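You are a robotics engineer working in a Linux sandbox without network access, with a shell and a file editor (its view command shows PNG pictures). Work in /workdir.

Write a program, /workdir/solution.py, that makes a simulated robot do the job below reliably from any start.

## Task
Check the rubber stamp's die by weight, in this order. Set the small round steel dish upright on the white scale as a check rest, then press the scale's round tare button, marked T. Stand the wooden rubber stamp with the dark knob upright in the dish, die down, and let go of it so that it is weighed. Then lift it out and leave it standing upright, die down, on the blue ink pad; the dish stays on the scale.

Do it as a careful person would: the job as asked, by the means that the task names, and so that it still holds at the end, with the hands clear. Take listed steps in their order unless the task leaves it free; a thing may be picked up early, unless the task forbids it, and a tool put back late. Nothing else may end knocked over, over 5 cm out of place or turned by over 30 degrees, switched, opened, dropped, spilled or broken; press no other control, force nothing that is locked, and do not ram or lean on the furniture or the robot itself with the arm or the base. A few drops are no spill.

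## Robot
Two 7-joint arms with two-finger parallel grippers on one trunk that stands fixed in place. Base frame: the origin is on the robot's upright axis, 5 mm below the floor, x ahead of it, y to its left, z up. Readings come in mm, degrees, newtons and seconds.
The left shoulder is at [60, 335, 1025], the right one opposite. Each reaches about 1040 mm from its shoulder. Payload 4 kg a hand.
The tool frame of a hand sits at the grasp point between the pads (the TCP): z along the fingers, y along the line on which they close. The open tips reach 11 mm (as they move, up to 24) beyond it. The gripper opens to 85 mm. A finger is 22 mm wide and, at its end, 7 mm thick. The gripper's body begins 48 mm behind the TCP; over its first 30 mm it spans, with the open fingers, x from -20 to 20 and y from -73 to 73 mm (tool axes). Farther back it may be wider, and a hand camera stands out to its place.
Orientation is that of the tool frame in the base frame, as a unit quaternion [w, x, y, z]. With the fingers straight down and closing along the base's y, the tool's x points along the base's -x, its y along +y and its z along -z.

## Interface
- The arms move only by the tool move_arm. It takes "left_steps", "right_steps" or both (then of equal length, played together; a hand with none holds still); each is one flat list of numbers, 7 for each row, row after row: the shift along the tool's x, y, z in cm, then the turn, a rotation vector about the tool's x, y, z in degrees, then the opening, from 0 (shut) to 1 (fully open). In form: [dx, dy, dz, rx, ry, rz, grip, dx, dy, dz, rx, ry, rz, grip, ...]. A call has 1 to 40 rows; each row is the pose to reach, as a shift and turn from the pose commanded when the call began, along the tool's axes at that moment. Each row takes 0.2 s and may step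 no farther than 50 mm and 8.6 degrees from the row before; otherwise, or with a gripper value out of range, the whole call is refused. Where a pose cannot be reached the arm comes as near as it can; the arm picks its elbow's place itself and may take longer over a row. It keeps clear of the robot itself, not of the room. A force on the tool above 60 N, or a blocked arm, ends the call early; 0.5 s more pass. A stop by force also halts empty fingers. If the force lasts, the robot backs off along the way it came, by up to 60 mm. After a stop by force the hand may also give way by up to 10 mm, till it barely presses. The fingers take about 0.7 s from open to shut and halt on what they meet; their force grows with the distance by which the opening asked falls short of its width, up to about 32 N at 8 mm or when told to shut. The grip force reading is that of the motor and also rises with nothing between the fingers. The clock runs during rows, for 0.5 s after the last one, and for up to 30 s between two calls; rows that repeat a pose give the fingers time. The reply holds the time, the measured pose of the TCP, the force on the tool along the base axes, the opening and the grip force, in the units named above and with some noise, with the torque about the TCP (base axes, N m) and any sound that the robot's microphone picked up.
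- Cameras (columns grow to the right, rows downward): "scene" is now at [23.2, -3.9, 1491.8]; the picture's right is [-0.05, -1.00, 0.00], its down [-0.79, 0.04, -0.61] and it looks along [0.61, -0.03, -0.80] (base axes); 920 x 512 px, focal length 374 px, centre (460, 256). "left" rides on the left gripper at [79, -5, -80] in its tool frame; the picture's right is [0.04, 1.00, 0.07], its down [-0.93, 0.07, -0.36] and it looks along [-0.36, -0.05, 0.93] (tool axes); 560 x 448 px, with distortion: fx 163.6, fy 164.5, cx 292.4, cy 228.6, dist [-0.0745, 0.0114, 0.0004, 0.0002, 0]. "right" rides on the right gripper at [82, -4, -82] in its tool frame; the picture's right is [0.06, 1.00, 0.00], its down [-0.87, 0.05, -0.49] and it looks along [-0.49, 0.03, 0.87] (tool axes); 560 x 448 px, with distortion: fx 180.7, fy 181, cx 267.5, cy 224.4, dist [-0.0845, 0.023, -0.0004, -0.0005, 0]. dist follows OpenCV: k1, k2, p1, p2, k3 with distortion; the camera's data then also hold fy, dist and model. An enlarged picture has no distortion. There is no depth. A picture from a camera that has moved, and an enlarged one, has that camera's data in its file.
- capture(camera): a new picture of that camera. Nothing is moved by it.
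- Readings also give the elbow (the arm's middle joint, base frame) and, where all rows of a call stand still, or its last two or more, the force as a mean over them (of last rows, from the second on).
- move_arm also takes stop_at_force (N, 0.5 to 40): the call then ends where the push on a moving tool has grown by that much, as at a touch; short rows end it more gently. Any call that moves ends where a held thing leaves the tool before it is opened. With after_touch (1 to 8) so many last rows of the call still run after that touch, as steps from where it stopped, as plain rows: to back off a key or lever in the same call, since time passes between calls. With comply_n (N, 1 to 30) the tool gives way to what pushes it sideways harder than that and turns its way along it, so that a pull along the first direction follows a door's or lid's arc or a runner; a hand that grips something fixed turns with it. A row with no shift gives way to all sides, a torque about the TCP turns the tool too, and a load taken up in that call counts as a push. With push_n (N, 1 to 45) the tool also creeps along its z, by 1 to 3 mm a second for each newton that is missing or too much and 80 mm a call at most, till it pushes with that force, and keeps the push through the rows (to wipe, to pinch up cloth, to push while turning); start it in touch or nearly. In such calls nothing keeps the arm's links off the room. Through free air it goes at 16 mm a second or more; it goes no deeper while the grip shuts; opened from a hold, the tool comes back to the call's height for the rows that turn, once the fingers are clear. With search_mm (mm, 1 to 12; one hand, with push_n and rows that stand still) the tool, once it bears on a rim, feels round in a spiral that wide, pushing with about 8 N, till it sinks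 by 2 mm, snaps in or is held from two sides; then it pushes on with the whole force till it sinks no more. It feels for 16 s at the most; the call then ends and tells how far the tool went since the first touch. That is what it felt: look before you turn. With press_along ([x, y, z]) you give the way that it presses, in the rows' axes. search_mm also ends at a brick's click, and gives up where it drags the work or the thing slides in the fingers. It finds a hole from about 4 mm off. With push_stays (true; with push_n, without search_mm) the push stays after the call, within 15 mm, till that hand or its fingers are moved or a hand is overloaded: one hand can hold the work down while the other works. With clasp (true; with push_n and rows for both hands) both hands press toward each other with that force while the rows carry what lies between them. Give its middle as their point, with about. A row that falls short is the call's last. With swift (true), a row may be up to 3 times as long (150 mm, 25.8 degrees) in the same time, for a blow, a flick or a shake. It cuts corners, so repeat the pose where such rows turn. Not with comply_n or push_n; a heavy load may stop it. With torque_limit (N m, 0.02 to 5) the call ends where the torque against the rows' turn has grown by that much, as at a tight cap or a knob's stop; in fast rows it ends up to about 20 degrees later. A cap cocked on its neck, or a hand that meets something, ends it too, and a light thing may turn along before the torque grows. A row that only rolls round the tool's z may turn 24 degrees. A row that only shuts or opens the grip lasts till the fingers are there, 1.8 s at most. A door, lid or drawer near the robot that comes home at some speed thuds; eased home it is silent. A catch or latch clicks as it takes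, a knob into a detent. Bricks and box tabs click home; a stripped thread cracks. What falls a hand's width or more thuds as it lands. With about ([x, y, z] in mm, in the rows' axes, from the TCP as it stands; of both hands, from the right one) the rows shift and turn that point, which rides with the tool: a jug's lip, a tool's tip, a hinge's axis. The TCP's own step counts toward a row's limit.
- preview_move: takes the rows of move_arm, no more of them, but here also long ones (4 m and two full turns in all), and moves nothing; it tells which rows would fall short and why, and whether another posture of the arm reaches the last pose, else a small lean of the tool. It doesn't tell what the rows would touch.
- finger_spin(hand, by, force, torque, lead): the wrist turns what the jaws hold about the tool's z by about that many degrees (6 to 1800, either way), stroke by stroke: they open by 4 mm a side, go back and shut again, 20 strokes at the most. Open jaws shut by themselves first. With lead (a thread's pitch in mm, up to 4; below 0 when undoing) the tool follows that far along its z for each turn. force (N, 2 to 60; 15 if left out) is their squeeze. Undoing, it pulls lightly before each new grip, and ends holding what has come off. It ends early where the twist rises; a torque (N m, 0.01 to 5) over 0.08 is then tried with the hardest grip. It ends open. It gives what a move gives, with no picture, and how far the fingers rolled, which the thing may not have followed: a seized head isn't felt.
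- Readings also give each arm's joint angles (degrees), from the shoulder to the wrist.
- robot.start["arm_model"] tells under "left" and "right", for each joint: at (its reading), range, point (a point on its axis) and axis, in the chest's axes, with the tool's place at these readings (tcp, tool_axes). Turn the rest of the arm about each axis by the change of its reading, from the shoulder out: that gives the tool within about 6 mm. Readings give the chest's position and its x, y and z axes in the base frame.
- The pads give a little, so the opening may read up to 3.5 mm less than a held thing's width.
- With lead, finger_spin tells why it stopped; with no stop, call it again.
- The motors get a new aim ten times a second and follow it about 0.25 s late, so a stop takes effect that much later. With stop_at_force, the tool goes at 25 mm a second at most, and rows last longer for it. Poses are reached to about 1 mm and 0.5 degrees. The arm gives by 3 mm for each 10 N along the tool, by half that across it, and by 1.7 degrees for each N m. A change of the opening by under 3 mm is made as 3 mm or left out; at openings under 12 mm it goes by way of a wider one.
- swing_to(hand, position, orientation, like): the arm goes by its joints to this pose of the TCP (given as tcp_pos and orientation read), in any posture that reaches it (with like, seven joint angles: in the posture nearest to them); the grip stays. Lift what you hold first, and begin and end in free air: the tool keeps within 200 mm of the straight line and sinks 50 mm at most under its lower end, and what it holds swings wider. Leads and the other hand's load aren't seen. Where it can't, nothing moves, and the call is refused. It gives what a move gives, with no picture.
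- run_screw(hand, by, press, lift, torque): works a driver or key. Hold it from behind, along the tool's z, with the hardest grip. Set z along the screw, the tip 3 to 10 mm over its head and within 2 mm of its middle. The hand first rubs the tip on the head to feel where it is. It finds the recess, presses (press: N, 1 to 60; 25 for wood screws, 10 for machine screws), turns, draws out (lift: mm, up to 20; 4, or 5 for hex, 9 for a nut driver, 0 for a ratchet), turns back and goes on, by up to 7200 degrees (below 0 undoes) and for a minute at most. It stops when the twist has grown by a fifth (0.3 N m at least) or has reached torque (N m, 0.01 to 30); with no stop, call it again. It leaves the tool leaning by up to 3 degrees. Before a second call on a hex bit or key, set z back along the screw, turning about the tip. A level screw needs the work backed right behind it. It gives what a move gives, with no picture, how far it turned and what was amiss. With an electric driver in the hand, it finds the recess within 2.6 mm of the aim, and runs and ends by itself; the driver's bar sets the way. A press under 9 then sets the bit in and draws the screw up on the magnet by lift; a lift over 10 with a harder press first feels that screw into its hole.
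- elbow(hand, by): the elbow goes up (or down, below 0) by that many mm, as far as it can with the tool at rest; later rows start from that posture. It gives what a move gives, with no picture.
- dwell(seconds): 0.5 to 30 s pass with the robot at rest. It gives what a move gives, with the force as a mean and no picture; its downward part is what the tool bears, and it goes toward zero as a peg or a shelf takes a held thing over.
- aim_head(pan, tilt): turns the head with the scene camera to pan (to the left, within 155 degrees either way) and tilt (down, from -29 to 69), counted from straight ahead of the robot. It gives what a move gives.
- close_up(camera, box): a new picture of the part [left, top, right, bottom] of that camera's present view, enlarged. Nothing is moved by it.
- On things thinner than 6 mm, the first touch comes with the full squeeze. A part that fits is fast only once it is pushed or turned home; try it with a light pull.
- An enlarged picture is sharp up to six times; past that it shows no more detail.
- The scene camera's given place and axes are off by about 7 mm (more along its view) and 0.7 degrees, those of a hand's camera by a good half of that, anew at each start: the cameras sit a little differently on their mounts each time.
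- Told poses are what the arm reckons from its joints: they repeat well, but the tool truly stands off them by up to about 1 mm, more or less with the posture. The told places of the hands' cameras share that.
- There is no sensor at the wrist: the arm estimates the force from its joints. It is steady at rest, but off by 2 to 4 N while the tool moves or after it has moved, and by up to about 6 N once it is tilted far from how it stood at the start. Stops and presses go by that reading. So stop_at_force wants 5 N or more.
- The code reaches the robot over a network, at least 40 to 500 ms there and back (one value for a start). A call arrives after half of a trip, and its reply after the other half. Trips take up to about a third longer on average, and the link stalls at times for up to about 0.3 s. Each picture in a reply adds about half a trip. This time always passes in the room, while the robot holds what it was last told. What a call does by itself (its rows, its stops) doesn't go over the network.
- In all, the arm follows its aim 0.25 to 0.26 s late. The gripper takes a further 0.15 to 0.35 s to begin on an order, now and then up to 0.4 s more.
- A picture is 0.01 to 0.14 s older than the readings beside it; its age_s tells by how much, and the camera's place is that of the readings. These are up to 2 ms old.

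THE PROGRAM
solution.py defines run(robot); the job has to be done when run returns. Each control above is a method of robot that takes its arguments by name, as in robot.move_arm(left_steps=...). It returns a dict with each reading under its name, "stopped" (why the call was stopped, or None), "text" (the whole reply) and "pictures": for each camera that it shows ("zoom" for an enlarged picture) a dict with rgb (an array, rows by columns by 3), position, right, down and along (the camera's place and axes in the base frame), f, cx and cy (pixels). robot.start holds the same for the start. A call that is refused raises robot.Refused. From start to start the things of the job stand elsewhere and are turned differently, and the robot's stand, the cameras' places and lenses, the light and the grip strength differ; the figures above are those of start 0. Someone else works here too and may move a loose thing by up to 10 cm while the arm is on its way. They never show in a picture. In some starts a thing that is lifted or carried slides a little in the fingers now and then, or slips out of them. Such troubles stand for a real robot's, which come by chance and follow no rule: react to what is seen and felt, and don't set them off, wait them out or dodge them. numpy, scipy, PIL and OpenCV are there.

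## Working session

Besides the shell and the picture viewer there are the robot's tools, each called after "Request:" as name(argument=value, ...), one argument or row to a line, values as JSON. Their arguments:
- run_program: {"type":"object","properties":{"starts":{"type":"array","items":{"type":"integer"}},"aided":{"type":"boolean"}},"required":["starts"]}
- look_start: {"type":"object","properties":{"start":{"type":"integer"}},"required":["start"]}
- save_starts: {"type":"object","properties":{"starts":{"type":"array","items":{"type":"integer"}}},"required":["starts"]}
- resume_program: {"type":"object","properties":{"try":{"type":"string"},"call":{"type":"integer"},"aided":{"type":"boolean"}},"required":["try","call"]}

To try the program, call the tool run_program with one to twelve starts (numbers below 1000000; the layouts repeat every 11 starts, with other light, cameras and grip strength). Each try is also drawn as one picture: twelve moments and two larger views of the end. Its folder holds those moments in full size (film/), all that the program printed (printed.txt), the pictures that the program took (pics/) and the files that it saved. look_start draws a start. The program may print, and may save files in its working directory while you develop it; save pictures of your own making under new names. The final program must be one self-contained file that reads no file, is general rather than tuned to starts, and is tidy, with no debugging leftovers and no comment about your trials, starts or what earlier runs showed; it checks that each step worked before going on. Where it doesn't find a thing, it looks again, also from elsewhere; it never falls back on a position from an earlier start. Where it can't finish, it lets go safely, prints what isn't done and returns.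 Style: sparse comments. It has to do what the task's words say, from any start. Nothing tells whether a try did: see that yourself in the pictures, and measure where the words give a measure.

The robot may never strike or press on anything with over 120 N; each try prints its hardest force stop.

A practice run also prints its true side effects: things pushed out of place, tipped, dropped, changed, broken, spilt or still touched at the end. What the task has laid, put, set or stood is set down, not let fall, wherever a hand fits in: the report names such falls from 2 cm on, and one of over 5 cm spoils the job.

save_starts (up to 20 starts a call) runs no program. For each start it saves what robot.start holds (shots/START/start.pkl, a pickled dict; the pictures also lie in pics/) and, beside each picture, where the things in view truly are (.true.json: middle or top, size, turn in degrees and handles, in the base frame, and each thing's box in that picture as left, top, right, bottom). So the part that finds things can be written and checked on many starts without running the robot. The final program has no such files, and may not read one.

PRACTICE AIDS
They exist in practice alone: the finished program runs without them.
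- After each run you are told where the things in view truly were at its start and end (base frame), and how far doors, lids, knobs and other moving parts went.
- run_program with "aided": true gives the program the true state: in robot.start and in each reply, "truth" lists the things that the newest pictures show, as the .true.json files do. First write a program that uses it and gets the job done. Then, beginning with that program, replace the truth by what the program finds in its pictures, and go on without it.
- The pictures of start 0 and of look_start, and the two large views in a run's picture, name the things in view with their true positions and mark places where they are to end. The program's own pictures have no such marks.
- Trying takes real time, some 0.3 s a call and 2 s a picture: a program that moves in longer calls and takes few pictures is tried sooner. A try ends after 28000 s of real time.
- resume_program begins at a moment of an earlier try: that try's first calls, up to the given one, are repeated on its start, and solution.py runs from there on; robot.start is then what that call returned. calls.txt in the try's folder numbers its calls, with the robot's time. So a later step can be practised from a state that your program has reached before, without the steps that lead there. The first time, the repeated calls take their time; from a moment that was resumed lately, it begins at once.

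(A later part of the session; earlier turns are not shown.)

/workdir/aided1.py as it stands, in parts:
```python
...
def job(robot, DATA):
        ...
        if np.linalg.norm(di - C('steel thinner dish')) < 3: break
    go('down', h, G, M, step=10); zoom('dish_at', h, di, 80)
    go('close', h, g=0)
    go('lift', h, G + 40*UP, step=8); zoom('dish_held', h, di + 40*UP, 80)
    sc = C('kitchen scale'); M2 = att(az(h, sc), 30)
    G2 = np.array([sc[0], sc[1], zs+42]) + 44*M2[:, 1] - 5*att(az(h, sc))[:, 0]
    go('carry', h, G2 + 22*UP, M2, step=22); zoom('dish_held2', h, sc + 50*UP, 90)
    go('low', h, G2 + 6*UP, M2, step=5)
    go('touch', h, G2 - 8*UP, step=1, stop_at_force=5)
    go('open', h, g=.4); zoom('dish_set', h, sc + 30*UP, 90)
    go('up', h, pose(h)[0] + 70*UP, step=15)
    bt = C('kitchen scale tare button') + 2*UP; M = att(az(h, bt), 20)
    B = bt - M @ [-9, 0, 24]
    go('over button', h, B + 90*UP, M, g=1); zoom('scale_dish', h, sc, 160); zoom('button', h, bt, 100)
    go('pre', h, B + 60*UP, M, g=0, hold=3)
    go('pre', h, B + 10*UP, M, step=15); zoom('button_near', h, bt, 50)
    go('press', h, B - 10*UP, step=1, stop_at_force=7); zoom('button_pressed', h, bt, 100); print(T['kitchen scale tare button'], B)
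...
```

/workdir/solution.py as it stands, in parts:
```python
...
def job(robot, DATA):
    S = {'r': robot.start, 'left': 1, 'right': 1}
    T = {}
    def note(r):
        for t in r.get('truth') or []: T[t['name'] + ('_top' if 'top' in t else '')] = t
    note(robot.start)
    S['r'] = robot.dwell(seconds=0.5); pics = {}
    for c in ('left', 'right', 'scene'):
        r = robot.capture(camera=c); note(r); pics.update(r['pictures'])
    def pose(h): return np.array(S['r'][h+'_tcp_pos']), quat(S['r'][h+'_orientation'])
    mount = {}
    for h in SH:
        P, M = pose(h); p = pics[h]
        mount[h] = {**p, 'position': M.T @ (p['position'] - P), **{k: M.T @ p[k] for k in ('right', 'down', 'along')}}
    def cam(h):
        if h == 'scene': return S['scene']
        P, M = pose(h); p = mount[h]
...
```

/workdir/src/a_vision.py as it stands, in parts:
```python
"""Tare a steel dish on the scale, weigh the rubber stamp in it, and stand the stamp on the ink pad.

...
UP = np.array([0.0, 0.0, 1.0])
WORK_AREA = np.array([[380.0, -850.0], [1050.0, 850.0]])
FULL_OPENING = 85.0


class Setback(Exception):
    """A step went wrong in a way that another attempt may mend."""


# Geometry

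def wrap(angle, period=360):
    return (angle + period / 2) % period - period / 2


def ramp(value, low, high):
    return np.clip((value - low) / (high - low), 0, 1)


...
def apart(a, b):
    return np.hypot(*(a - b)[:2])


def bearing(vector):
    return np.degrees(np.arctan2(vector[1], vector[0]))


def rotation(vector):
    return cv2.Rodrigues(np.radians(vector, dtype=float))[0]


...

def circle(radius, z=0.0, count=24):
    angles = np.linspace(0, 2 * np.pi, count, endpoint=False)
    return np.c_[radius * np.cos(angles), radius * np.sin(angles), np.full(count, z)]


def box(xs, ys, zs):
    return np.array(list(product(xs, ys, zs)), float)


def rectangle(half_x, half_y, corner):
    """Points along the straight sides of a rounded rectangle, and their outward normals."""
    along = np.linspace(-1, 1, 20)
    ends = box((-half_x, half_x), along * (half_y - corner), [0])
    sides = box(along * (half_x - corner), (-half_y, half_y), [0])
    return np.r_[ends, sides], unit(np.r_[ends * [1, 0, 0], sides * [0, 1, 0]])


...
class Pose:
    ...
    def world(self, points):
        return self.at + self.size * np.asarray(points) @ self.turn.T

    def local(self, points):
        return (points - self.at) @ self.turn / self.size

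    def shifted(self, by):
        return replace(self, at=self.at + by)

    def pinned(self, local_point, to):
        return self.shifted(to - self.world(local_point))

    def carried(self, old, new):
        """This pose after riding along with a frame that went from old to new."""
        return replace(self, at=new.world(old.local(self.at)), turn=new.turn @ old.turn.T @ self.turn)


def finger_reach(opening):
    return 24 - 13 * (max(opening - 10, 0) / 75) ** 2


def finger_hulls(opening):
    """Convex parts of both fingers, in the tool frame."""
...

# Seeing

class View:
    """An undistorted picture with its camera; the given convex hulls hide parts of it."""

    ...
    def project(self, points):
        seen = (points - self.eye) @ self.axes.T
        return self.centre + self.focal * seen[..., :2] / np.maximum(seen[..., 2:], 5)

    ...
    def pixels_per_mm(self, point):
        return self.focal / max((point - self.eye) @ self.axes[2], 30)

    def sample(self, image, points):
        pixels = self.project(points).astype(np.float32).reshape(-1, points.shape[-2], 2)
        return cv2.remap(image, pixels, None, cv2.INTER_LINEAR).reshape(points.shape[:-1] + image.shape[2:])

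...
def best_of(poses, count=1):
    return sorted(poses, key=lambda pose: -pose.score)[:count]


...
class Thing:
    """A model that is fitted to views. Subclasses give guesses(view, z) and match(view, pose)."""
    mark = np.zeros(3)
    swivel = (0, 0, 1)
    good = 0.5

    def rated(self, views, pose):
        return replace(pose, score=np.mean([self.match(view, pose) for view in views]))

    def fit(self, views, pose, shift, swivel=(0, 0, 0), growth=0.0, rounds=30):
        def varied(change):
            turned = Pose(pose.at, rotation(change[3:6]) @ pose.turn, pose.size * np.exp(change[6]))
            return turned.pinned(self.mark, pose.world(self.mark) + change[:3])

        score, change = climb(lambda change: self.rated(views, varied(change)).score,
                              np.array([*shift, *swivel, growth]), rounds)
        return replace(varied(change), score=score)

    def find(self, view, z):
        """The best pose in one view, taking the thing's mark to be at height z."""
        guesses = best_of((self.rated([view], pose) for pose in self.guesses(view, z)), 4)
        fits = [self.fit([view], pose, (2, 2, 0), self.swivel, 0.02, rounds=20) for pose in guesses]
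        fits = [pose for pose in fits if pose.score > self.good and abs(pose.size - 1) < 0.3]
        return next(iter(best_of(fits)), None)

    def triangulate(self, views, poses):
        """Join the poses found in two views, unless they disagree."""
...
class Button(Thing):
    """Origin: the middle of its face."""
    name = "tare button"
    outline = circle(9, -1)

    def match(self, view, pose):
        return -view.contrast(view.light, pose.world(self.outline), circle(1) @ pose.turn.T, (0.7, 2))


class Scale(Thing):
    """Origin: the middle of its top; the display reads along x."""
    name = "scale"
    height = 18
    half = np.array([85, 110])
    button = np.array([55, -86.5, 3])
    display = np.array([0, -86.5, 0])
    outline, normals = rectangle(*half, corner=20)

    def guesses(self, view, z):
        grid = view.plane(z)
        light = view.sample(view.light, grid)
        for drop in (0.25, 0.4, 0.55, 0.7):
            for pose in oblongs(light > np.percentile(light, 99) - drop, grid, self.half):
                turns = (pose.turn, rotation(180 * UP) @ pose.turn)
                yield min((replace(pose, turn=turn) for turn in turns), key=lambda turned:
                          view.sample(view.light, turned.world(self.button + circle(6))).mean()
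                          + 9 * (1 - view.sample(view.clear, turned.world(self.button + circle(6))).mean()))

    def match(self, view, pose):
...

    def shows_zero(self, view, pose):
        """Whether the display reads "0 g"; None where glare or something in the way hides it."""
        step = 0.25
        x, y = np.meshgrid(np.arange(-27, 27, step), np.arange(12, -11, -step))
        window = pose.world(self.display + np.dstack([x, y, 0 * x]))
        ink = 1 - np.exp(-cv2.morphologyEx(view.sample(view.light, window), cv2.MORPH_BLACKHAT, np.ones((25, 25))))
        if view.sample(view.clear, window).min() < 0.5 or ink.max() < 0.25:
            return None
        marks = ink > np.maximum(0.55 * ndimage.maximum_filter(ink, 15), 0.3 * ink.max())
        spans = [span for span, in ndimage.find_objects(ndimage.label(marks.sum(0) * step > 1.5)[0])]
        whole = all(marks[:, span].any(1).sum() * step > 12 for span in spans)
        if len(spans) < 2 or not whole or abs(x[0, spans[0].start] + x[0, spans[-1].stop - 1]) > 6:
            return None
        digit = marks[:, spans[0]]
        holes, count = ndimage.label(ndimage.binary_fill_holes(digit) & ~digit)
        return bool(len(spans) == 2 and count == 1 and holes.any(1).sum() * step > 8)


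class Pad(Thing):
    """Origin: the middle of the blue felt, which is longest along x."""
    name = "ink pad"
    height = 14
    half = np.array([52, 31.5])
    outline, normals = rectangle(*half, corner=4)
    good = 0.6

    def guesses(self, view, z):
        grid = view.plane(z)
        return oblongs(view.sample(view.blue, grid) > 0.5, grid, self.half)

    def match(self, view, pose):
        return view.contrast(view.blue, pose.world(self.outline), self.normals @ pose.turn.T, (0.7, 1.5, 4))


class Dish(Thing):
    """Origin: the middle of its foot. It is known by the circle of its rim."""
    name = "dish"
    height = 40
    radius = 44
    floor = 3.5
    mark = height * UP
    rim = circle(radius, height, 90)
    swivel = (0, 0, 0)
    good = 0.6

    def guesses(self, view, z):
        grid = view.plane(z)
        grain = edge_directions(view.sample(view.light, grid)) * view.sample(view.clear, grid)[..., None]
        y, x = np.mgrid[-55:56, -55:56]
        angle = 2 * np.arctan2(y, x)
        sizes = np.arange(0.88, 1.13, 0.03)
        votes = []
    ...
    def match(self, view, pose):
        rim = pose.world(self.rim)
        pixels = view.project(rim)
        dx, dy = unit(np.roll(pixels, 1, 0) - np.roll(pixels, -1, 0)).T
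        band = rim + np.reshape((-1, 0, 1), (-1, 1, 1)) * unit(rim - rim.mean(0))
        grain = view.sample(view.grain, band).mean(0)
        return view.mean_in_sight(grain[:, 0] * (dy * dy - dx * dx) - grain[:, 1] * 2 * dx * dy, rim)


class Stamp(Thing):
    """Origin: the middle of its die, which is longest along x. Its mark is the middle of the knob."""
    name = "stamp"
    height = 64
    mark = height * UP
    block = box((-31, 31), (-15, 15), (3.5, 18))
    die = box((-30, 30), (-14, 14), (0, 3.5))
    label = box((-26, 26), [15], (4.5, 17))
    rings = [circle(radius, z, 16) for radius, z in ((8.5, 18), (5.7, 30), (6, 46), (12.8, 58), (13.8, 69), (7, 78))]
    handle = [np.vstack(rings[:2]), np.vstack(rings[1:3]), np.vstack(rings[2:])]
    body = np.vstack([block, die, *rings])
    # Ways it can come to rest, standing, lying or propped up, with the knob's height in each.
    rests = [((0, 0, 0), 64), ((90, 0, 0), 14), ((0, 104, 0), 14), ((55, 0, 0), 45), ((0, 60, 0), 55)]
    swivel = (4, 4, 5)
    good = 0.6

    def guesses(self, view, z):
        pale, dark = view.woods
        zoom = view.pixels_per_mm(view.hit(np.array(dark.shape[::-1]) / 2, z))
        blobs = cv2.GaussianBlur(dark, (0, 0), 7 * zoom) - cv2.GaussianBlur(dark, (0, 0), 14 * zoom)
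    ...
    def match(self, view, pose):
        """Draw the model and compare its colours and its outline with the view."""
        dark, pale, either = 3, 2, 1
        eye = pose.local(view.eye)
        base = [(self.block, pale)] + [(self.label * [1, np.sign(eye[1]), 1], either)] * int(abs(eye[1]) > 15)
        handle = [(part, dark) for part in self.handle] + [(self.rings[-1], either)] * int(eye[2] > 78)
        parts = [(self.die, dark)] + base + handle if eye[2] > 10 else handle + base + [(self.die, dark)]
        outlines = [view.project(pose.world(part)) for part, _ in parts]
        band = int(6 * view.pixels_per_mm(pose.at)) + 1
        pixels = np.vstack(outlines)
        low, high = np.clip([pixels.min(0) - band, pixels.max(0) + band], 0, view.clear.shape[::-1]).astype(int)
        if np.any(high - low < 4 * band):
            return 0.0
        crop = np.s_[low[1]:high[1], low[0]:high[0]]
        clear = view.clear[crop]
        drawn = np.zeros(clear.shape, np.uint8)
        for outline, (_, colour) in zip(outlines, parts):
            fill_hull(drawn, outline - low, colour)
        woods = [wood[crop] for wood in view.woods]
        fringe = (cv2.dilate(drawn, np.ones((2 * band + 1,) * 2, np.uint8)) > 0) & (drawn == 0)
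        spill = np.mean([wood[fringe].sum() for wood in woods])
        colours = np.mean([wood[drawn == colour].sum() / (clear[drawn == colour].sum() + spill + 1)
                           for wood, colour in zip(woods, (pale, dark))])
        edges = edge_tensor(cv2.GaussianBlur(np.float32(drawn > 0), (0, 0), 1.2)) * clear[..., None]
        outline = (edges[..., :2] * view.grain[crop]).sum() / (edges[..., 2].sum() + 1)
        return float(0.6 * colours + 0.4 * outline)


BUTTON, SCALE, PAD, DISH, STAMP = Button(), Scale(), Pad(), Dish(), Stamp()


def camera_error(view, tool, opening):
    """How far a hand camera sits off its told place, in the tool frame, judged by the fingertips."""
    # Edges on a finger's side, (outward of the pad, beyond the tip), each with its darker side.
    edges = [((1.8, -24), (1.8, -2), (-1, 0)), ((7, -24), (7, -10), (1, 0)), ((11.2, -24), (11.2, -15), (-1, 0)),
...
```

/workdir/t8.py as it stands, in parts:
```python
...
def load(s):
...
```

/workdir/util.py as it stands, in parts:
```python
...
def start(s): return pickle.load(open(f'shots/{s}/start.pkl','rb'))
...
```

```bash
cd /workdir && python - <<'EOF'
p='src/a_vision.py'; s=open(p).read()
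def rep(a,b):
    global s
    assert s.count(a)==1,(a,s.count(a)); s=s.replace(a,b)
rep('''FULL_OPENING = 85.0
''','''FULL_OPENING = 85.0
FINGERS_DOWN = np.diag([1.0, -1.0, -1.0])
YAWS = range(-180, 180, 15)
USUAL_BENCH_HEIGHT = 750.0
TRAVEL_HEIGHT = 150.0
CLEARANCE = 18.0
MAX_SETBACKS = 14
''')
rep('''def circle(radius''','''def attitude(yaw, lean, roll=0.0):
    """Fingers down but leaning ahead along yaw, with the hand camera on that side."""
    return rotation((0, 0, yaw)) @ rotation((0, -lean, 0)) @ rotation((roll, 0, 0)) @ FINGERS_DOWN


def attitude_angles(turn):
    return Rotation.from_matrix(turn @ FINGERS_DOWN).as_euler("ZYX", degrees=True) * [1, -1, 1]


def circle(radius''')
rep('''    def pinned(self''','''    def at_height(self, z):
        return self.shifted((z - self.at[2]) * UP)

    def pinned(self''')
rep('''def finger_reach(''','''def path(start, end, step):
    """Tool poses from start to end that never roll the wrist round its back."""
    first, last = attitude_angles(start.turn), attitude_angles(end.turn)
    count = int(max(np.linalg.norm(end.at - start.at) / step, abs(last - first).sum() / 6)) + 2
    return [Pose(at, attitude(*angles))
            for at, angles in zip(np.linspace(start.at, end.at, count), np.linspace(first, last, count))]


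def finger_reach(''')
rep('''

# Seeing
''','''

def hand_outline(opening):
    """Points on the fingers, the camera and the wrist, in the tool frame."""
    camera = box((55, 105), (-28, 28), (-105, -62))
    return np.vstack([*finger_hulls(opening), camera, *(circle(48, z, 8) for z in range(-90, -350, -50))])


# Seeing
''')
rep('''    good = 0.5

    def rated''','''    good = 0.5

    def middle(self, pose):
        return pose.world(self.mark / 2)

    def rated''')
rep('''    outline = circle(9, -1)
''','''    extent = 15
    outline = circle(9, -1)
''')
rep('''    button = np.array([55''','''    extent = 140
    seat, leeway = np.array([0, 8, 0]), 28
    button = np.array([55''')
rep('''                turns = (pose.turn, rotation(180 * UP) @ pose.turn)
                yield min((replace(pose, turn=turn) for turn in turns), key=lambda turned:
                          view.sample(view.light, turned.world(self.button + circle(6))).mean()
                          + 9 * (1 - view.sample(view.clear, turned.world(self.button + circle(6))).mean()))
''','''                yield max(pose, replace(pose, turn=rotation(180 * UP) @ pose.turn),
                          key=lambda turned: self.button_darkness(view, turned))

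    def button_darkness(self, view, pose):
        spot, around = (pose.world(self.button + circle(radius)) for radius in (6, 15))
        if view.sample(view.clear, spot).mean() < 0.8:
            return 0.25
        return np.median(view.sample(view.light, around)) - view.sample(view.light, spot).mean()
''')
rep('''    def shows_zero(''','''    def covers(self, pose, points, margin):
        return np.all(abs(pose.local(points)[:, :2]) < self.half + margin, 1)

    def shows_zero(''')
rep('''    outline, normals = rectangle(*half, corner=4)
''','''    extent = 65
    seat, leeway = np.zeros(3), 14
    outline, normals = rectangle(*half, corner=4)
''')
rep('''(0.7, 1.5, 4))
''','''(0.7, 1.5, 4))

    def covers(self, pose, points, margin):
        return np.all(abs(pose.local(points)[:, :2]) < self.half + 4 + margin, 1)
''')
rep('''    floor = 3.5
''','''    extent = 55
    seat, leeway = 3.5 * UP, 14
    gape, widths = 38, (1.5, 11)
''')
rep('''    rim = circle(radius, height, 90)
''','''    rim = circle(radius, height, 90)
    parts = [np.r_[circle(radius + 2), circle(radius + 2, height)]]
''')
rep('''* 2 * dx * dy, rim)
''','''* 2 * dx * dy, rim)

    def covers(self, pose, points, margin):
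        return np.linalg.norm(pose.local(points)[:, :2], axis=1) < self.radius + 1 + margin

    def grasps(self, pose):
        """Pinches of the wall, each with a cost."""
        for yaw, lean, side in product(YAWS, (15, 30, 45), (-1, 1)):
            turn = attitude(yaw, lean)
            pinch = pose.world(side * self.radius * turn[:, 1] + (self.height - 7) * UP)
            yield Pose(pinch, pose.turn @ turn).pinned((0, 0, 10), pinch), 0
''')
rep('''    height = 64
''','''    height = 64
    extent = 50
    gape, widths = 56, (21, 33)
''')
rep('''    body = np.vstack([block, die, *rings])
''','''    parts = [block, die, *handle]
''')
rep('''        return float(0.6 * colours + 0.4 * outline)
''','''        return float(0.6 * colours + 0.4 * outline)

    def grasps(self, pose):
        """Grips across the knob, each with a cost that favours the deeper ones."""
        knob = pose.world(self.mark)
        yaws = YAWS if pose.tilt < 10 else bearing(pose.turn[:, 2]) + np.array([0, 180])
        for yaw, lean, depth in product(yaws, range(-30, 61, 10), (5, 11, 17)):
            yield Pose(knob, attitude(yaw, lean)).pinned((0, 0, depth), knob), (depth - 5) / 10
''')
open(p,'w').write(s)
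EOF
cat > src/b_job.py <<'EOF'


# Moving

def close_up(robot, camera, wide, point, radius):
    """An enlarged picture of what lies round a point of the camera's wide view."""
    size = np.array(wide.clear.shape[::-1])
    half = np.minimum(radius * wide.pixels_per_mm(point) * size / size[1], size / 2)
    middle = np.clip(wide.project(point), half, size - half)
    return robot.close_up(camera=camera, box=np.r_[middle - half, middle + half].tolist())["pictures"]["zoom"]


@dataclass
class Load:
    """A held thing: its pose while the tool was at the grasp."""
    thing: Thing
    pose: Pose
    grasp: Pose

    def parts(self, tool):
        pose = self.pose.carried(self.grasp, tool)
        return [pose.world(part) for part in self.thing.parts]


class Arm:
    wrist = np.array([0, 0, -309.5])
    fingertip = np.array([-9, 0, 24])

    def __init__(self, robot, side, sign):
        self.robot, self.side = robot, side
        self.shoulder = np.array([60.0, 335 * sign, 1025])
        self.rest = Pose(np.array([270.0, 300 * sign, 930]), attitude(-10 * sign, 10))
        self.read(robot.start)
        self.first_tool, self.first_view = self.tool, View(robot.start["pictures"][side])
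        self.camera_trust, self.camera_shift = 0.0, np.zeros(3)
        self.grip = 1.0
        self.load = None
        self.parked = False

    def read(self, reply):
        w, x, y, z = reply[f"{self.side}_orientation"]
        self.tool = Pose(np.array(reply[f"{self.side}_tcp_pos"], float), Rotation.from_quat([x, y, z, w]).as_matrix())
        self.opening = reply[f"{self.side}_opening"]

    def strain(self, tool):
        """How awkward a tool pose is for this arm; infinite where it is out of reach."""
        reach = tool.world(self.wrist) - self.shoulder
        stretch = np.linalg.norm(reach)
        twist = tool.yaw - bearing(tool.at - self.shoulder)
        lean = np.degrees(np.arctan2(tool.turn[2, 0], -tool.turn[2, 2]))
        if not 270 < stretch < 722 or abs(twist) > 130 or abs(tool.yaw) > 165 or abs(lean) > 72:
            return np.inf
        return (twist / 60) ** 2 + ((lean - 30) / 35) ** 2 + ramp(stretch, 660, 722) ** 2

    def play(self, poses, **options):
        """Run through the poses in one call; returns why it stopped, if it did."""
        rows = [[*self.tool.local(pose.at) / 10,
                 *Rotation.from_matrix(self.tool.turn.T @ pose.turn).as_rotvec(degrees=True), self.grip]
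                for pose in poses]
        self.parked = False
        reply = self.robot.move_arm(**{f"{self.side}_steps": np.ravel(rows).tolist()}, **options)
        self.read(reply)
        if self.load and (self.opening < self.load.thing.widths[0] / 2 or "left the tool" in str(reply["stopped"])):
            name, self.load = self.load.thing.name, None
            raise Setback(f"the {name} slipped out of the fingers")
        return reply["stopped"]

    def move(self, goal, step=30, feel=None):
        """Go to the goal. With feel (N), stop at a touch and tell whether there was one."""
        options = {"stop_at_force": feel} if feel else {}
        for _ in range(len(path(self.tool, goal, step)) // 28 + 3):
            if stopped := self.play(path(self.tool, goal, step)[1:29], **options):
                if feel:
                    return True
                raise Setback(stopped)
            skew = Rotation.from_matrix(self.tool.turn.T @ goal.turn).magnitude()
            if np.linalg.norm(goal.at - self.tool.at) < 4 and np.degrees(skew) < 3:
                return False
        raise Setback(f"the {self.side} arm falls short")

    def lower(self, goal):
        if self.move(goal, step=5, feel=9):
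            raise Setback(f"something is in the way of the {self.side} hand")

    def rise(self, z, step=20):
        if self.tool.at[2] < z - 5:
            self.move(self.tool.at_height(z), step)

    def set_opening(self, opening):
        if self.grip != opening / FULL_OPENING:
            self.grip = opening / FULL_OPENING
            self.play([self.tool])

    def park(self):
        """Fold back before the chest with the elbow up, clear of the bench."""
        if not self.parked:
            x, y, z, w = Rotation.from_matrix(self.rest.turn).as_quat().tolist()
            self.read(self.robot.swing_to(hand=self.side, position=self.rest.at.tolist(),
                                          orientation=[w, x, y, z], like=[10, 0, 0, 120, 0, 50, 0]))
            self.parked = True

    def picture(self, point, radius):
        return close_up(self.robot, self.side, self.first_view, self.first_tool.world(self.tool.local(point)), radius)

    def calibrate(self):
        if self.camera_trust < 0.6:
            trust, shift = camera_error(View(self.picture(self.tool.at, 65)), self.tool, self.opening)
            if trust > max(self.camera_trust, 0.4):
                self.camera_trust, self.camera_shift = trust, shift

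    def look(self, point, radius, past_load=True):
        hulls = [self.tool.world(hull) for hull in finger_hulls(self.opening)]
        if self.load and past_load:
            hulls += self.load.parts(self.tool)
        return View(self.picture(point, radius), self.tool.turn @ self.camera_shift, hulls)


# The job

@dataclass
class Plan:
    cost: float = np.inf
    arm: Arm = None
    grasp: Pose = None
    goal: Pose = None


class Job:
    def __init__(self, robot):
        self.robot = robot
        self.arms = [Arm(robot, "left", 1), Arm(robot, "right", -1)]
        self.bench = USUAL_BENCH_HEIGHT
        self.overview = []
        self.places = {}
        self.first_places = {}
        self.set_on = {}
        self.setbacks = 0
        self.done = 0
        self.steps = [("set the dish on the scale", lambda: self.put(DISH, SCALE)),
                      ("tare the scale", self.tare),
                      ("weigh the stamp in the dish", self.weigh),
                      ("stand the stamp on the ink pad", self.ink)]

    def work(self):
        while self.done < len(self.steps):
            try:
                self.steps[self.done][1]()
                self.done += 1
            except (Setback, self.robot.Refused) as trouble:
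                print(f"Setback: {trouble}")
                self.setbacks += 1
                if self.setbacks > MAX_SETBACKS:
                    return
                self.withdraw()

    def withdraw(self):
        """Put back whatever is held and bring both hands clear."""
        for arm, action in product(self.arms, (self.put_back, self.park)):
            try:
                action(arm)
            except (Setback, self.robot.Refused) as trouble:
                print(f"Setback while withdrawing: {trouble}")

    # Steps

    def put(self, thing, base):
        self.inspect(base)
        self.inspect(thing)
        if self.set_on.get(thing) is not base or not self.stands_on(thing, base):
            self.transfer(thing, base)
            self.inspect(thing)
            if not self.stands_on(thing, base):
                raise Setback(f"the {thing.name} does not stand properly on the {base.name}")

    def tare(self):
        self.check_dish()
        for force in (10, 18, 28, 40):
            self.press_button(force)
            if self.shows_zero():
                return
        raise Setback("the display does not go to zero")

    def weigh(self):
        self.inspect(PAD)
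        self.check_dish()
        self.put(STAMP, DISH)
        self.robot.dwell(seconds=2)
        if self.shows_zero():
            raise Setback("the scale does not register the stamp")

    def ink(self):
        self.put(STAMP, PAD)
        self.check_dish()

    def check_dish(self):
        self.inspect(SCALE)
        self.inspect(DISH)
        if not self.stands_on(DISH, SCALE):
            self.done = 0
            raise Setback("the dish has left its place on the scale")

    def stands_on(self, thing, base):
        pose, seat = self.places[thing], self.places[base].world(base.seat)
        return pose.tilt < 7 and apart(pose.at, seat) < base.leeway and abs(pose.at[2] - seat[2]) < 10

    # Finding things

    def survey(self, pan=0, tilt=47):
        for arm in self.arms:
            self.park(arm)
        self.robot.aim_head(pan=pan, tilt=tilt)
        wide = View(self.robot.capture(camera="scene")["pictures"]["scene"])
        spots = box([700], (-380, 0, 380), [self.bench]) @ rotation(pan / 2 * UP).T
        self.overview = [View(close_up(self.robot, "scene", wide, spot, 230)) for spot in spots]

    def whereabouts(self, thing):
        """Rough places at which to look for the thing, the likeliest first."""
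        if thing in self.places:
            yield self.places[thing]
            self.overview = []
        z = self.bench + thing.height
        for pan in (0, 25, -25):
            if pan or not self.overview:
                self.survey(pan)
            yield from best_of(filter(None, (thing.find(view, z) for view in self.overview)), 2)
        for spot in box((600, 780), range(-450, 451, 225), [z]):
            yield Pose(spot - thing.mark)

    def inspect(self, thing):
        for guess in self.whereabouts(thing):
            if pose := self.measure(thing, guess):
                self.places[thing] = pose
                self.first_places.setdefault(thing, pose)
                if thing is SCALE:
                    self.bench = pose.at[2] - SCALE.height
                return pose
        raise Setback(f"the {thing.name} is not to be seen")

    def measure(self, thing, guess):
        """The thing's pose from two hand camera views that agree, or None."""
        sightings = []
        for aside, back in ((105, 0), (15, 0), (100, 35), (10, 35)):
            arm = self.hover(thing.middle(guess), aside, back + 30 + thing.extent / 2)
            z = self.bench + thing.height if guess.tilt > 20 else guess.world(thing.mark)[2]
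            pose = thing.find(arm.look(thing.middle(guess), thing.extent + 120), z)
            if pose:
                view = arm.look(thing.middle(pose), thing.extent + 25)
                guess = thing.fit([view], pose, (1, 1, 0), thing.swivel, 0.01)
                if sightings and (pose := thing.triangulate(*zip(sightings[-1], (view, guess)))):
                    return pose
                sightings.append((view, guess))
            elif aside < 50 and not sightings:
                break
        return None

    def confirm(self, arm, thing, pose):
        """The thing's pose as seen from where the hand is now, if it has not been moved."""
        seen = thing.fit([arm.look(thing.middle(pose), thing.extent + 25)], pose, (2, 2, 0))
        if seen.score < 0.9 * thing.good or apart(seen.at, pose.at) > 8:
            raise Setback(f"the {thing.name} is no longer where it was")
        return seen

    def shows_zero(self):
        scale = self.places[SCALE]
        display = scale.world(SCALE.display)
        for aside, back in ((0, 55), (80, 55), (-80, 55), (0, 130), (80, 130)):
            view = self.hover(display, aside, back).look(display, 60)
            if (zero := SCALE.shows_zero(view, scale)) is not None:
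                return zero
        raise Setback("the display cannot be read")

    # Choosing poses

    def overlap(self, points, margin, ignoring=None):
        """How far the points reach below the tops of the bench and of the things under them."""
        tops = np.full(len(points), self.bench)
        for thing in (SCALE, PAD, DISH):
            if thing is not ignoring and thing in self.places:
                pose = self.places[thing]
                tops = np.maximum(tops, thing.covers(pose, points, margin) * pose.world(thing.mark)[2])
        return (tops - points[:, 2]).max()

    def lane(self):
        """The span of y that the job's things show to be free of walls."""
        ys = [-350, 350, *(pose.at[1] for pose in self.first_places.values())]
        return min(ys), max(ys)

    def effort(self, arm, tool, outline, ignoring=None):
        strain = arm.strain(tool)
        if strain == np.inf or self.overlap(points := tool.world(outline), 2, ignoring) > 0:
            return np.inf
        right, left = self.lane()
        return strain + (max(points[:, 1].max() - left - 70, right - 70 - points[:, 1].min(), 0) / 20) ** 2

    def easiest(self, tools, cost):
        options = [(cost(arm, tool) + 0.6 * arm.parked + apart(tool.at, arm.shoulder) / 500, arm, tool)
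                   for tool in tools for arm in self.arms]
        least, arm, tool = min(options, key=lambda option: option[0])
        if least == np.inf:
            raise Setback("the place is out of reach")
        return arm, tool

    def plan(self, thing, pose, goals):
        """The easiest way to take the thing from its pose to one of the (pose, cost) goals."""
        outline = np.r_[hand_outline(thing.gape), hand_outline(np.mean(thing.widths))]
        options = [(cost + 0.6 * arm.parked + self.effort(arm, grasp, outline, thing), arm, grasp)
                   for grasp, cost in thing.grasps(pose) for arm in self.arms]
        best = Plan()
        for cost, arm, grasp in sorted(options, key=lambda option: option[0]):
            if cost >= best.cost:
                break
            for goal, extra in goals:
                total = cost + extra + self.effort(arm, grasp.carried(pose, goal), outline, thing)
                if total < best.cost:
                    best = Plan(total, arm, grasp, goal)
        return best

    def goals(self, thing, base):
        """Upright poses on the base with their costs; the stamp is best turned along the pad."""
        seat, size = self.places[base].world(base.seat), self.places[thing].size
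        along = self.places[PAD].yaw if thing is STAMP else 0
        slack = {SCALE: np.inf, DISH: 90, PAD: 7}[base]
        return [(Pose(seat, rotation((along + yaw) * UP), size), (wrap(yaw, 180) / slack) ** 2)
                for yaw in range(0, 360, 10) if abs(wrap(yaw, 180)) < 3 * slack]

    # Acting

    def park(self, arm):
        if not arm.parked:
            arm.rise(self.bench + TRAVEL_HEIGHT)
            arm.park()

    def fly(self, arm, tool):
        """Bring the empty hand to travelling height over a pose, with the other one out of the way."""
        for other in self.arms:
            if other is not arm:
                self.park(other)
        arm.rise(self.bench + TRAVEL_HEIGHT)
        arm.move(tool.at_height(self.bench + TRAVEL_HEIGHT))

    def hover(self, point, aside, back):
        """Hold a hand camera over the point, set back from it and aside toward the middle."""
        at = np.array([point[0] - back, point[1] - np.copysign(1, point[1]) * aside, self.bench + TRAVEL_HEIGHT])
        tools = (Pose(at, attitude(yaw, lean)) for yaw, lean in product((-30, -15, 0, 15, 30), (20, 30, 40, 50)))
        arm, tool = self.easiest(tools, Arm.strain)
        self.fly(arm, tool)
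        arm.set_opening(FULL_OPENING)
        arm.calibrate()
        return arm

    def press_button(self, force):
        scale = self.places[SCALE]
        button = replace(scale, at=scale.world(SCALE.button))
        tools = (Pose(button.at, attitude(yaw, lean)).pinned(Arm.fingertip, button.at)
                 for yaw, lean in product(YAWS, (20, 30, 40)))
        arm, tool = self.easiest(tools, lambda arm, tool: self.effort(arm, tool, hand_outline(0)) + 2 * tool.turn[2, 2])
        self.fly(arm, tool)
        arm.set_opening(FULL_OPENING)
        arm.calibrate()
        arm.lower(tool.shifted(60 * UP))
        tool = tool.carried(button, self.confirm(arm, BUTTON, button))
        arm.set_opening(0)
        arm.lower(tool.shifted(10 * UP))
        arm.move(tool.shifted(-17 * UP), step=1, feel=force)
        arm.rise(tool.at[2] + 60)

    def transfer(self, thing, base):
        pose, goals = self.places[thing], self.goals(thing, base)
        plan = self.plan(thing, pose, goals)
        if plan.arm is None:
            raise Setback(f"no grip takes the {thing.name} to the {base.name}")
        arm = plan.arm
        self.pick(arm, thing, plan.grasp)
        self.carry(arm, plan.grasp.carried(pose, plan.goal))
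        goal = plan.goal.carried(self.places[base], self.confirm(arm, base, self.places[base]))
        self.set_down(arm, self.aim(arm, goal))
        self.set_on[thing] = base

    def pick(self, arm, thing, grasp):
        self.fly(arm, grasp)
        arm.set_opening(thing.gape)
        arm.calibrate()
        arm.lower(grasp.shifted(45 * UP))
        pose = self.confirm(arm, thing, self.places[thing])
        arm.lower(grasp.carried(self.places[thing], pose))
        self.set_on.pop(thing, None)
        arm.set_opening(0)
        if not thing.widths[0] < arm.opening < thing.widths[1]:
            arm.set_opening(thing.gape)
            raise Setback(f"the fingers missed the {thing.name}")
        arm.load = Load(thing, pose, arm.tool)

    def carry(self, arm, tool):
        """Lift the load just clear of everything on its way and bring it over the tool pose."""
        z = CLEARANCE + max(pose.at[2] + self.overlap(np.vstack(arm.load.parts(pose)), 15, arm.load.thing)
                            for pose in path(arm.tool, tool, 15))
        arm.rise(z, step=8)
        arm.move(tool.at_height(z), step=18)

    def aim(self, arm, goal):
        """The tool pose that stands the load at the goal, however it has slid in the fingers."""
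        thing = arm.load.thing
        held = arm.load.pose.carried(arm.load.grasp, arm.tool)
        view = arm.look(thing.middle(held), thing.extent + 20, past_load=False)
        seen = thing.fit([view], held, (1, 1, 0), (3, 3, thing.swivel[2]))
        return arm.tool.carried(seen if seen.score > thing.good else held, goal)

    def set_down(self, arm, tool):
        arm.move(tool.at_height(arm.tool.at[2]), step=10)
        arm.move(tool.shifted(14 * UP), step=4, feel=7)
        # The force reading is noisy, so a touch counts only once a firmer push gets no farther.
        for force in (5, 7, 9, 11):
            before = arm.tool.at[2]
            if not arm.move(tool.shifted(-13 * UP), step=1, feel=force):
                raise Setback(f"nothing bears the {arm.load.thing.name}")
            if force > 5 and before - arm.tool.at[2] < 2:
                break
        if arm.tool.at[2] > tool.at[2] + 20:
            raise Setback(f"something is in the way of the {arm.load.thing.name}")
        self.release(arm)

    def release(self, arm):
        thing, arm.load = arm.load.thing, None
        arm.set_opening(thing.gape)

    def put_back(self, arm):
        if arm.load:
            self.carry(arm, arm.load.grasp)
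            arm.move(arm.load.grasp.shifted(-5 * UP), step=2, feel=7)
            self.release(arm)


def run(robot):
    job = Job(robot)
    try:
        job.work()
    finally:
        job.withdraw()
        undone = [name for name, _ in job.steps[job.done:]]
        print("Not done: " + "; ".join(undone) if undone else "Done.")
EOF
cat > src/z_dev.py <<'EOF'


# ---- development hooks
import pickle as _pk, time as _tm, traceback as _tb
np.set_printoptions(precision=1, suppress=True, linewidth=200)
_S = dict(f=None, T={}, data=[], tag='', t=0, depth=0)
def _log(*a):
    if _S['f'] is None: _S['f'] = open('log.txt', 'w')
    _S['f'].write(f"{_S['t']:6.1f} " + ' '.join(map(str, a)) + '\n'); _S['f'].flush()
_print = print
def print(*a): _log('PRINT', *a); _print(*a)
_N = {'scale': 'kitchen scale', 'dish': 'steel thinner dish', 'stamp': 'rubber stamp', 'ink pad': 'ink pad_top', 'tare button': 'kitchen scale tare button'}
_C = {'scale': -9, 'dish': 20, 'stamp': 39, 'ink pad': 0, 'tare button': -2}
def _rep(thing, p):
    t = _S['T'].get(_N[thing.name]); tr = ''
    if t: tr = f" | true {t.get('centre', t.get('top'))} y{t.get('yaw')} t{t.get('tilt')}"
    if p is None: return f'{thing.name} NONE' + tr
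    c = p.world([0, 0, _C[thing.name]])
    if t: tr += f" err {c - t.get('centre', t.get('top'))}"
    return f'{thing.name} {c} y{p.yaw:.0f} t{p.tilt:.0f} s{p.size:.3f} q{p.score:.2f}' + tr
class _Spy:
    def __init__(self, robot): self._r = robot; self.start = robot.start; self.Refused = robot.Refused; self._note(robot.start)
    def _note(self, r):
        for t in r.get('truth') or []: _S['T'][t['name'] + ('_top' if 'top' in t else '')] = t
        _S['t'] = r.get('time', _S['t'])
    def __getattr__(self, n):
        def f(**k):
            r = getattr(self._r, n)(**k); self._note(r)
            if n in ('move_arm', 'swing_to', 'elbow'):
                h = k.get('hand') or ('left' if 'left_steps' in k else 'right'); q = r[h + '_orientation']
                a = attitude_angles(Rotation.from_quat([*q[1:], q[0]]).as_matrix())
                snd = [l for l in r['text'].split('\n') if not l.startswith(('left', 'right', 'time', 'chest', 'head', 'truth')) and l != r['stopped']]
                _log('   ', n[:2], h[0], len(k.get(h + '_steps', [])) // 7, k.get('stop_at_force', ''), r[h + '_tcp_pos'], np.round(a).astype(int), 'F', r[h + '_wrist_force'], 'o', r[h + '_opening'], 'J', np.round(r[h + '_joint angles']).astype(int), 'E', np.round(r[h + '_elbow']).astype(int), (r['stopped'] or '')[11:75], snd or '')
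            return r
        return f
def _hook(cls, name, after=None, before=None):
    g = getattr(cls, name)
    def f(*a, **k):
        if before: before(*a, **k)
        r = g(*a, **k)
        if after: after(r, *a, **k)
        return r
    setattr(cls, name, f)
def _tag(t): _S['tag'] = t; _log(t)
_vi = View.__init__
def _view(self, picture, shift=0.0, hulls=()):
    _vi(self, picture, shift, hulls)
    _S['data'].append(dict(tag=_S['tag'], pic={**picture, 'rgb': cv2.imencode('.png', picture['rgb'])[1]}, shift=shift, hulls=list(hulls), truth=dict(_S['T'])))
    self.n = len(_S['data']) - 1
View.__init__ = _view
_hook(Thing, 'find', lambda r, th, v, z: _log(f'  find #{v.n} z{z:.0f}', _rep(th, r)))
_hook(Thing, 'triangulate', lambda r, th, vs, ps: _log('  TRI', [v.n for v in vs], _rep(th, r)))
_hook(Thing, 'fit', lambda r, th, vs, *a, **k: 'rounds' in k or _log(f'  fit #{vs[0].n}', _rep(th, r)))
_hook(Scale, 'shows_zero', lambda r, s, v, p: _log(f'  ZERO #{v.n}', r))
_hook(Arm, 'calibrate', lambda r, a: _S.get(a.side) == a.camera_trust or (_S.update({a.side: a.camera_trust}), _log('  cal', a.side, round(a.camera_trust, 2), a.camera_shift)))
_hook(Job, 'plan', lambda r, *a: _log('  PLAN', round(r.cost, 2), r.arm and (r.arm.side, r.grasp.at, attitude_angles(r.grasp.turn), attitude_angles(r.grasp.carried(a[2], r.goal).turn))))
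for _n in ('inspect', 'survey', 'confirm', 'shows_zero', 'press_button', 'pick', 'carry', 'aim', 'set_down', 'withdraw'):
    _hook(Job, _n, before=lambda j, *a, _n=_n, **k: _tag(_n + ''.join(' ' + (x.name if isinstance(x, Thing) else str(x)) for x in a if isinstance(x, (Thing, int)))))
_run = run
def run(robot):
    try: _run(_Spy(robot))
    except Exception: _log(_tb.format_exc()); raise
    finally: _log('cpu', _tm.process_time()); _pk.dump(_S['data'], open('views.pkl', 'wb'))
EOF
cat > build.sh <<'EOF'
#!/bin/sh
cd /workdir
cat src/a_vision.py src/b_job.py > final.py
if [ "$1" = dev ]; then cat final.py src/z_dev.py > solution.py; else cp final.py solution.py; fi
python -c "import solution" && wc -l final.py
EOF
chmod +x build.sh; ./build.sh dev
```

```text
978 final.py
```

Request:
run_program(
  starts=[0,2,4,7],
  aided=true,
)

```text
start 0: the program ran to its end; ended at 346 s after 213 calls; force stops 0; side effects: none; picture: runs/007_start0/film.png
truly, at the start (base frame, mm): steel thinner dish middle [647.0, -511.0, 775.0], turned -57.0 degrees; kitchen scale middle [661.0, -125.0, 764.0], turned -90.0 degrees; kitchen scale tare button middle [575.0, -180.0, 774.0], slid to -0.0 (shut 0.0, open 2.0); rubber stamp middle [574.0, 107.0, 794.0], turned 100.0 degrees; ink pad top [676.0, 427.0, 769.0], turned 87.0 degrees; ink pad middle [641.0, 429.0, 763.0], turned 87.0 degrees
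truly, at the end (base frame, mm): steel thinner dish middle [669.0, -123.0, 793.0], turned -16.0 degrees; kitchen scale middle [661.0, -125.0, 764.0], turned -90.0 degrees; kitchen scale tare button middle [575.0, -180.0, 774.0], slid to -0.0 (shut 0.0, open 2.0); rubber stamp middle [678.0, 424.0, 808.0], turned 86.0 degrees; ink pad top [676.0, 427.0, 769.0], turned 87.0 degrees; ink pad middle [641.0, 429.0, 763.0], turned 87.0 degrees
truly, parts that move: kitchen scale tare button slides from 0 (shut) to 2 (open) mm: -0 at the start, -0 to 0.9 on the way, -0 at the end; left bench drawer slides from 0 (shut) to 320 (open) mm: 0 at the start, 0 to 0 on the way, 0 at the end
Done.

start 2: the program ran to its end; ended at 421 s after 245 calls; force stops 0; side effects: none; picture: runs/007_start2/film.png
truly, at the start (base frame, mm): steel thinner dish middle [789.0, -289.0, 762.0], turned 119.0 degrees; kitchen scale middle [692.0, -49.0, 750.0], turned -90.0 degrees; kitchen scale tare button middle [605.0, -103.0, 761.0], slid to -0.0 (shut 0.0, open 2.0); rubber stamp middle [676.0, 266.0, 780.0], turned 46.0 degrees; ink pad top [749.0, 600.0, 755.0], turned 84.0 degrees
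truly, at the end (base frame, mm): steel thinner dish middle [698.0, -51.0, 780.0], turned 146.0 degrees; kitchen scale middle [692.0, -49.0, 750.0], turned -90.0 degrees; kitchen scale tare button middle [605.0, -103.0, 761.0], slid to -0.0 (shut 0.0, open 2.0); rubber stamp middle [749.0, 599.0, 794.0], turned 85.0 degrees; ink pad top [749.0, 600.0, 756.0], turned 84.0 degrees
truly, parts that move: kitchen scale tare button slides from 0 (shut) to 2 (open) mm: -0 at the start, -0 to -0 on the way, -0 at the end; left bench drawer slides from 0 (shut) to 320 (open) mm: 0 at the start, 0 to 0 on the way, 0 at the end
Setback: the fingers missed the dish
Done.

start 4: the program ran to its end; ended at 363 s after 214 calls; force stops 0; side effects: none; picture: runs/007_start4/film.png
truly, at the start (base frame, mm): steel thinner dish middle [821.0, -362.0, 777.0], turned 0.0 degrees; kitchen scale middle [708.0, -26.0, 766.0], turned 159.0 degrees; kitchen scale tare button middle [688.0, 74.0, 776.0], slid to -0.0 (shut 0.0, open 2.0); rubber stamp middle [641.0, 209.0, 796.0], turned 25.0 degrees; ink pad top [602.0, 269.0, 771.0], turned 21.0 degrees; ink pad middle [589.0, 303.0, 765.0], turned 21.0 degrees; wooden ink paddle middle [704.0, -935.0, 872.0], turned -83.0 degrees; paddle tin middle [675.0, -939.0, 812.0], turned -83.0 degrees; left bench drawer middle [671.0, 115.0, 603.0], slid to 0.0 (shut 0.0, open 320.0)
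truly, at the end (base frame, mm): steel thinner dish middle [705.0, -34.0, 795.0], turned 30.0 degrees; kitchen scale middle [708.0, -26.0, 766.0], turned 159.0 degrees; kitchen scale tare button middle [688.0, 74.0, 776.0], slid to -0.0 (shut 0.0, open 2.0); rubber stamp middle [602.0, 268.0, 810.0], turned 24.0 degrees; ink pad top [603.0, 269.0, 771.0], turned 21.0 degrees; ink pad middle [590.0, 303.0, 765.0], turned 21.0 degrees
truly, parts that move: kitchen scale tare button slides from 0 (shut) to 2 (open) mm: -0 at the start, -0 to -0 on the way, -0 at the end; left bench drawer slides from 0 (shut) to 320 (open) mm: 0 at the start, 0 to 0 on the way, 0 at the end
Done.

start 7: the program ran to its end; ended at 297 s after 194 calls; force stops 0; side effects: none; picture: runs/007_start7/film.png
truly, at the start (base frame, mm): steel thinner dish middle [703.0, -302.0, 761.0], turned -21.0 degrees; kitchen scale middle [671.0, -62.0, 750.0], turned -6.0 degrees; kitchen scale tare button middle [716.0, -154.0, 760.0], slid to -0.0 (shut 0.0, open 2.0); rubber stamp middle [661.0, 163.0, 780.0], turned 78.0 degrees; ink pad top [742.0, 371.0, 755.0], turned 120.0 degrees; ink pad middle [710.0, 353.0, 749.0], turned 120.0 degrees
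truly, at the end (base frame, mm): steel thinner dish middle [671.0, -56.0, 779.0], turned -1.0 degrees; kitchen scale middle [671.0, -62.0, 750.0], turned -6.0 degrees; kitchen scale tare button middle [716.0, -154.0, 760.0], slid to -0.0 (shut 0.0, open 2.0); rubber stamp middle [743.0, 372.0, 794.0], turned 119.0 degrees; ink pad top [742.0, 371.0, 755.0], turned 120.0 degrees
truly, parts that move: kitchen scale tare button slides from 0 (shut) to 2 (open) mm: -0 at the start, -0 to -0 on the way, -0 at the end; left bench drawer slides from 0 (shut) to 320 (open) mm: 0 at the start, 0 to 0 on the way, 0 at the end
Done.
```

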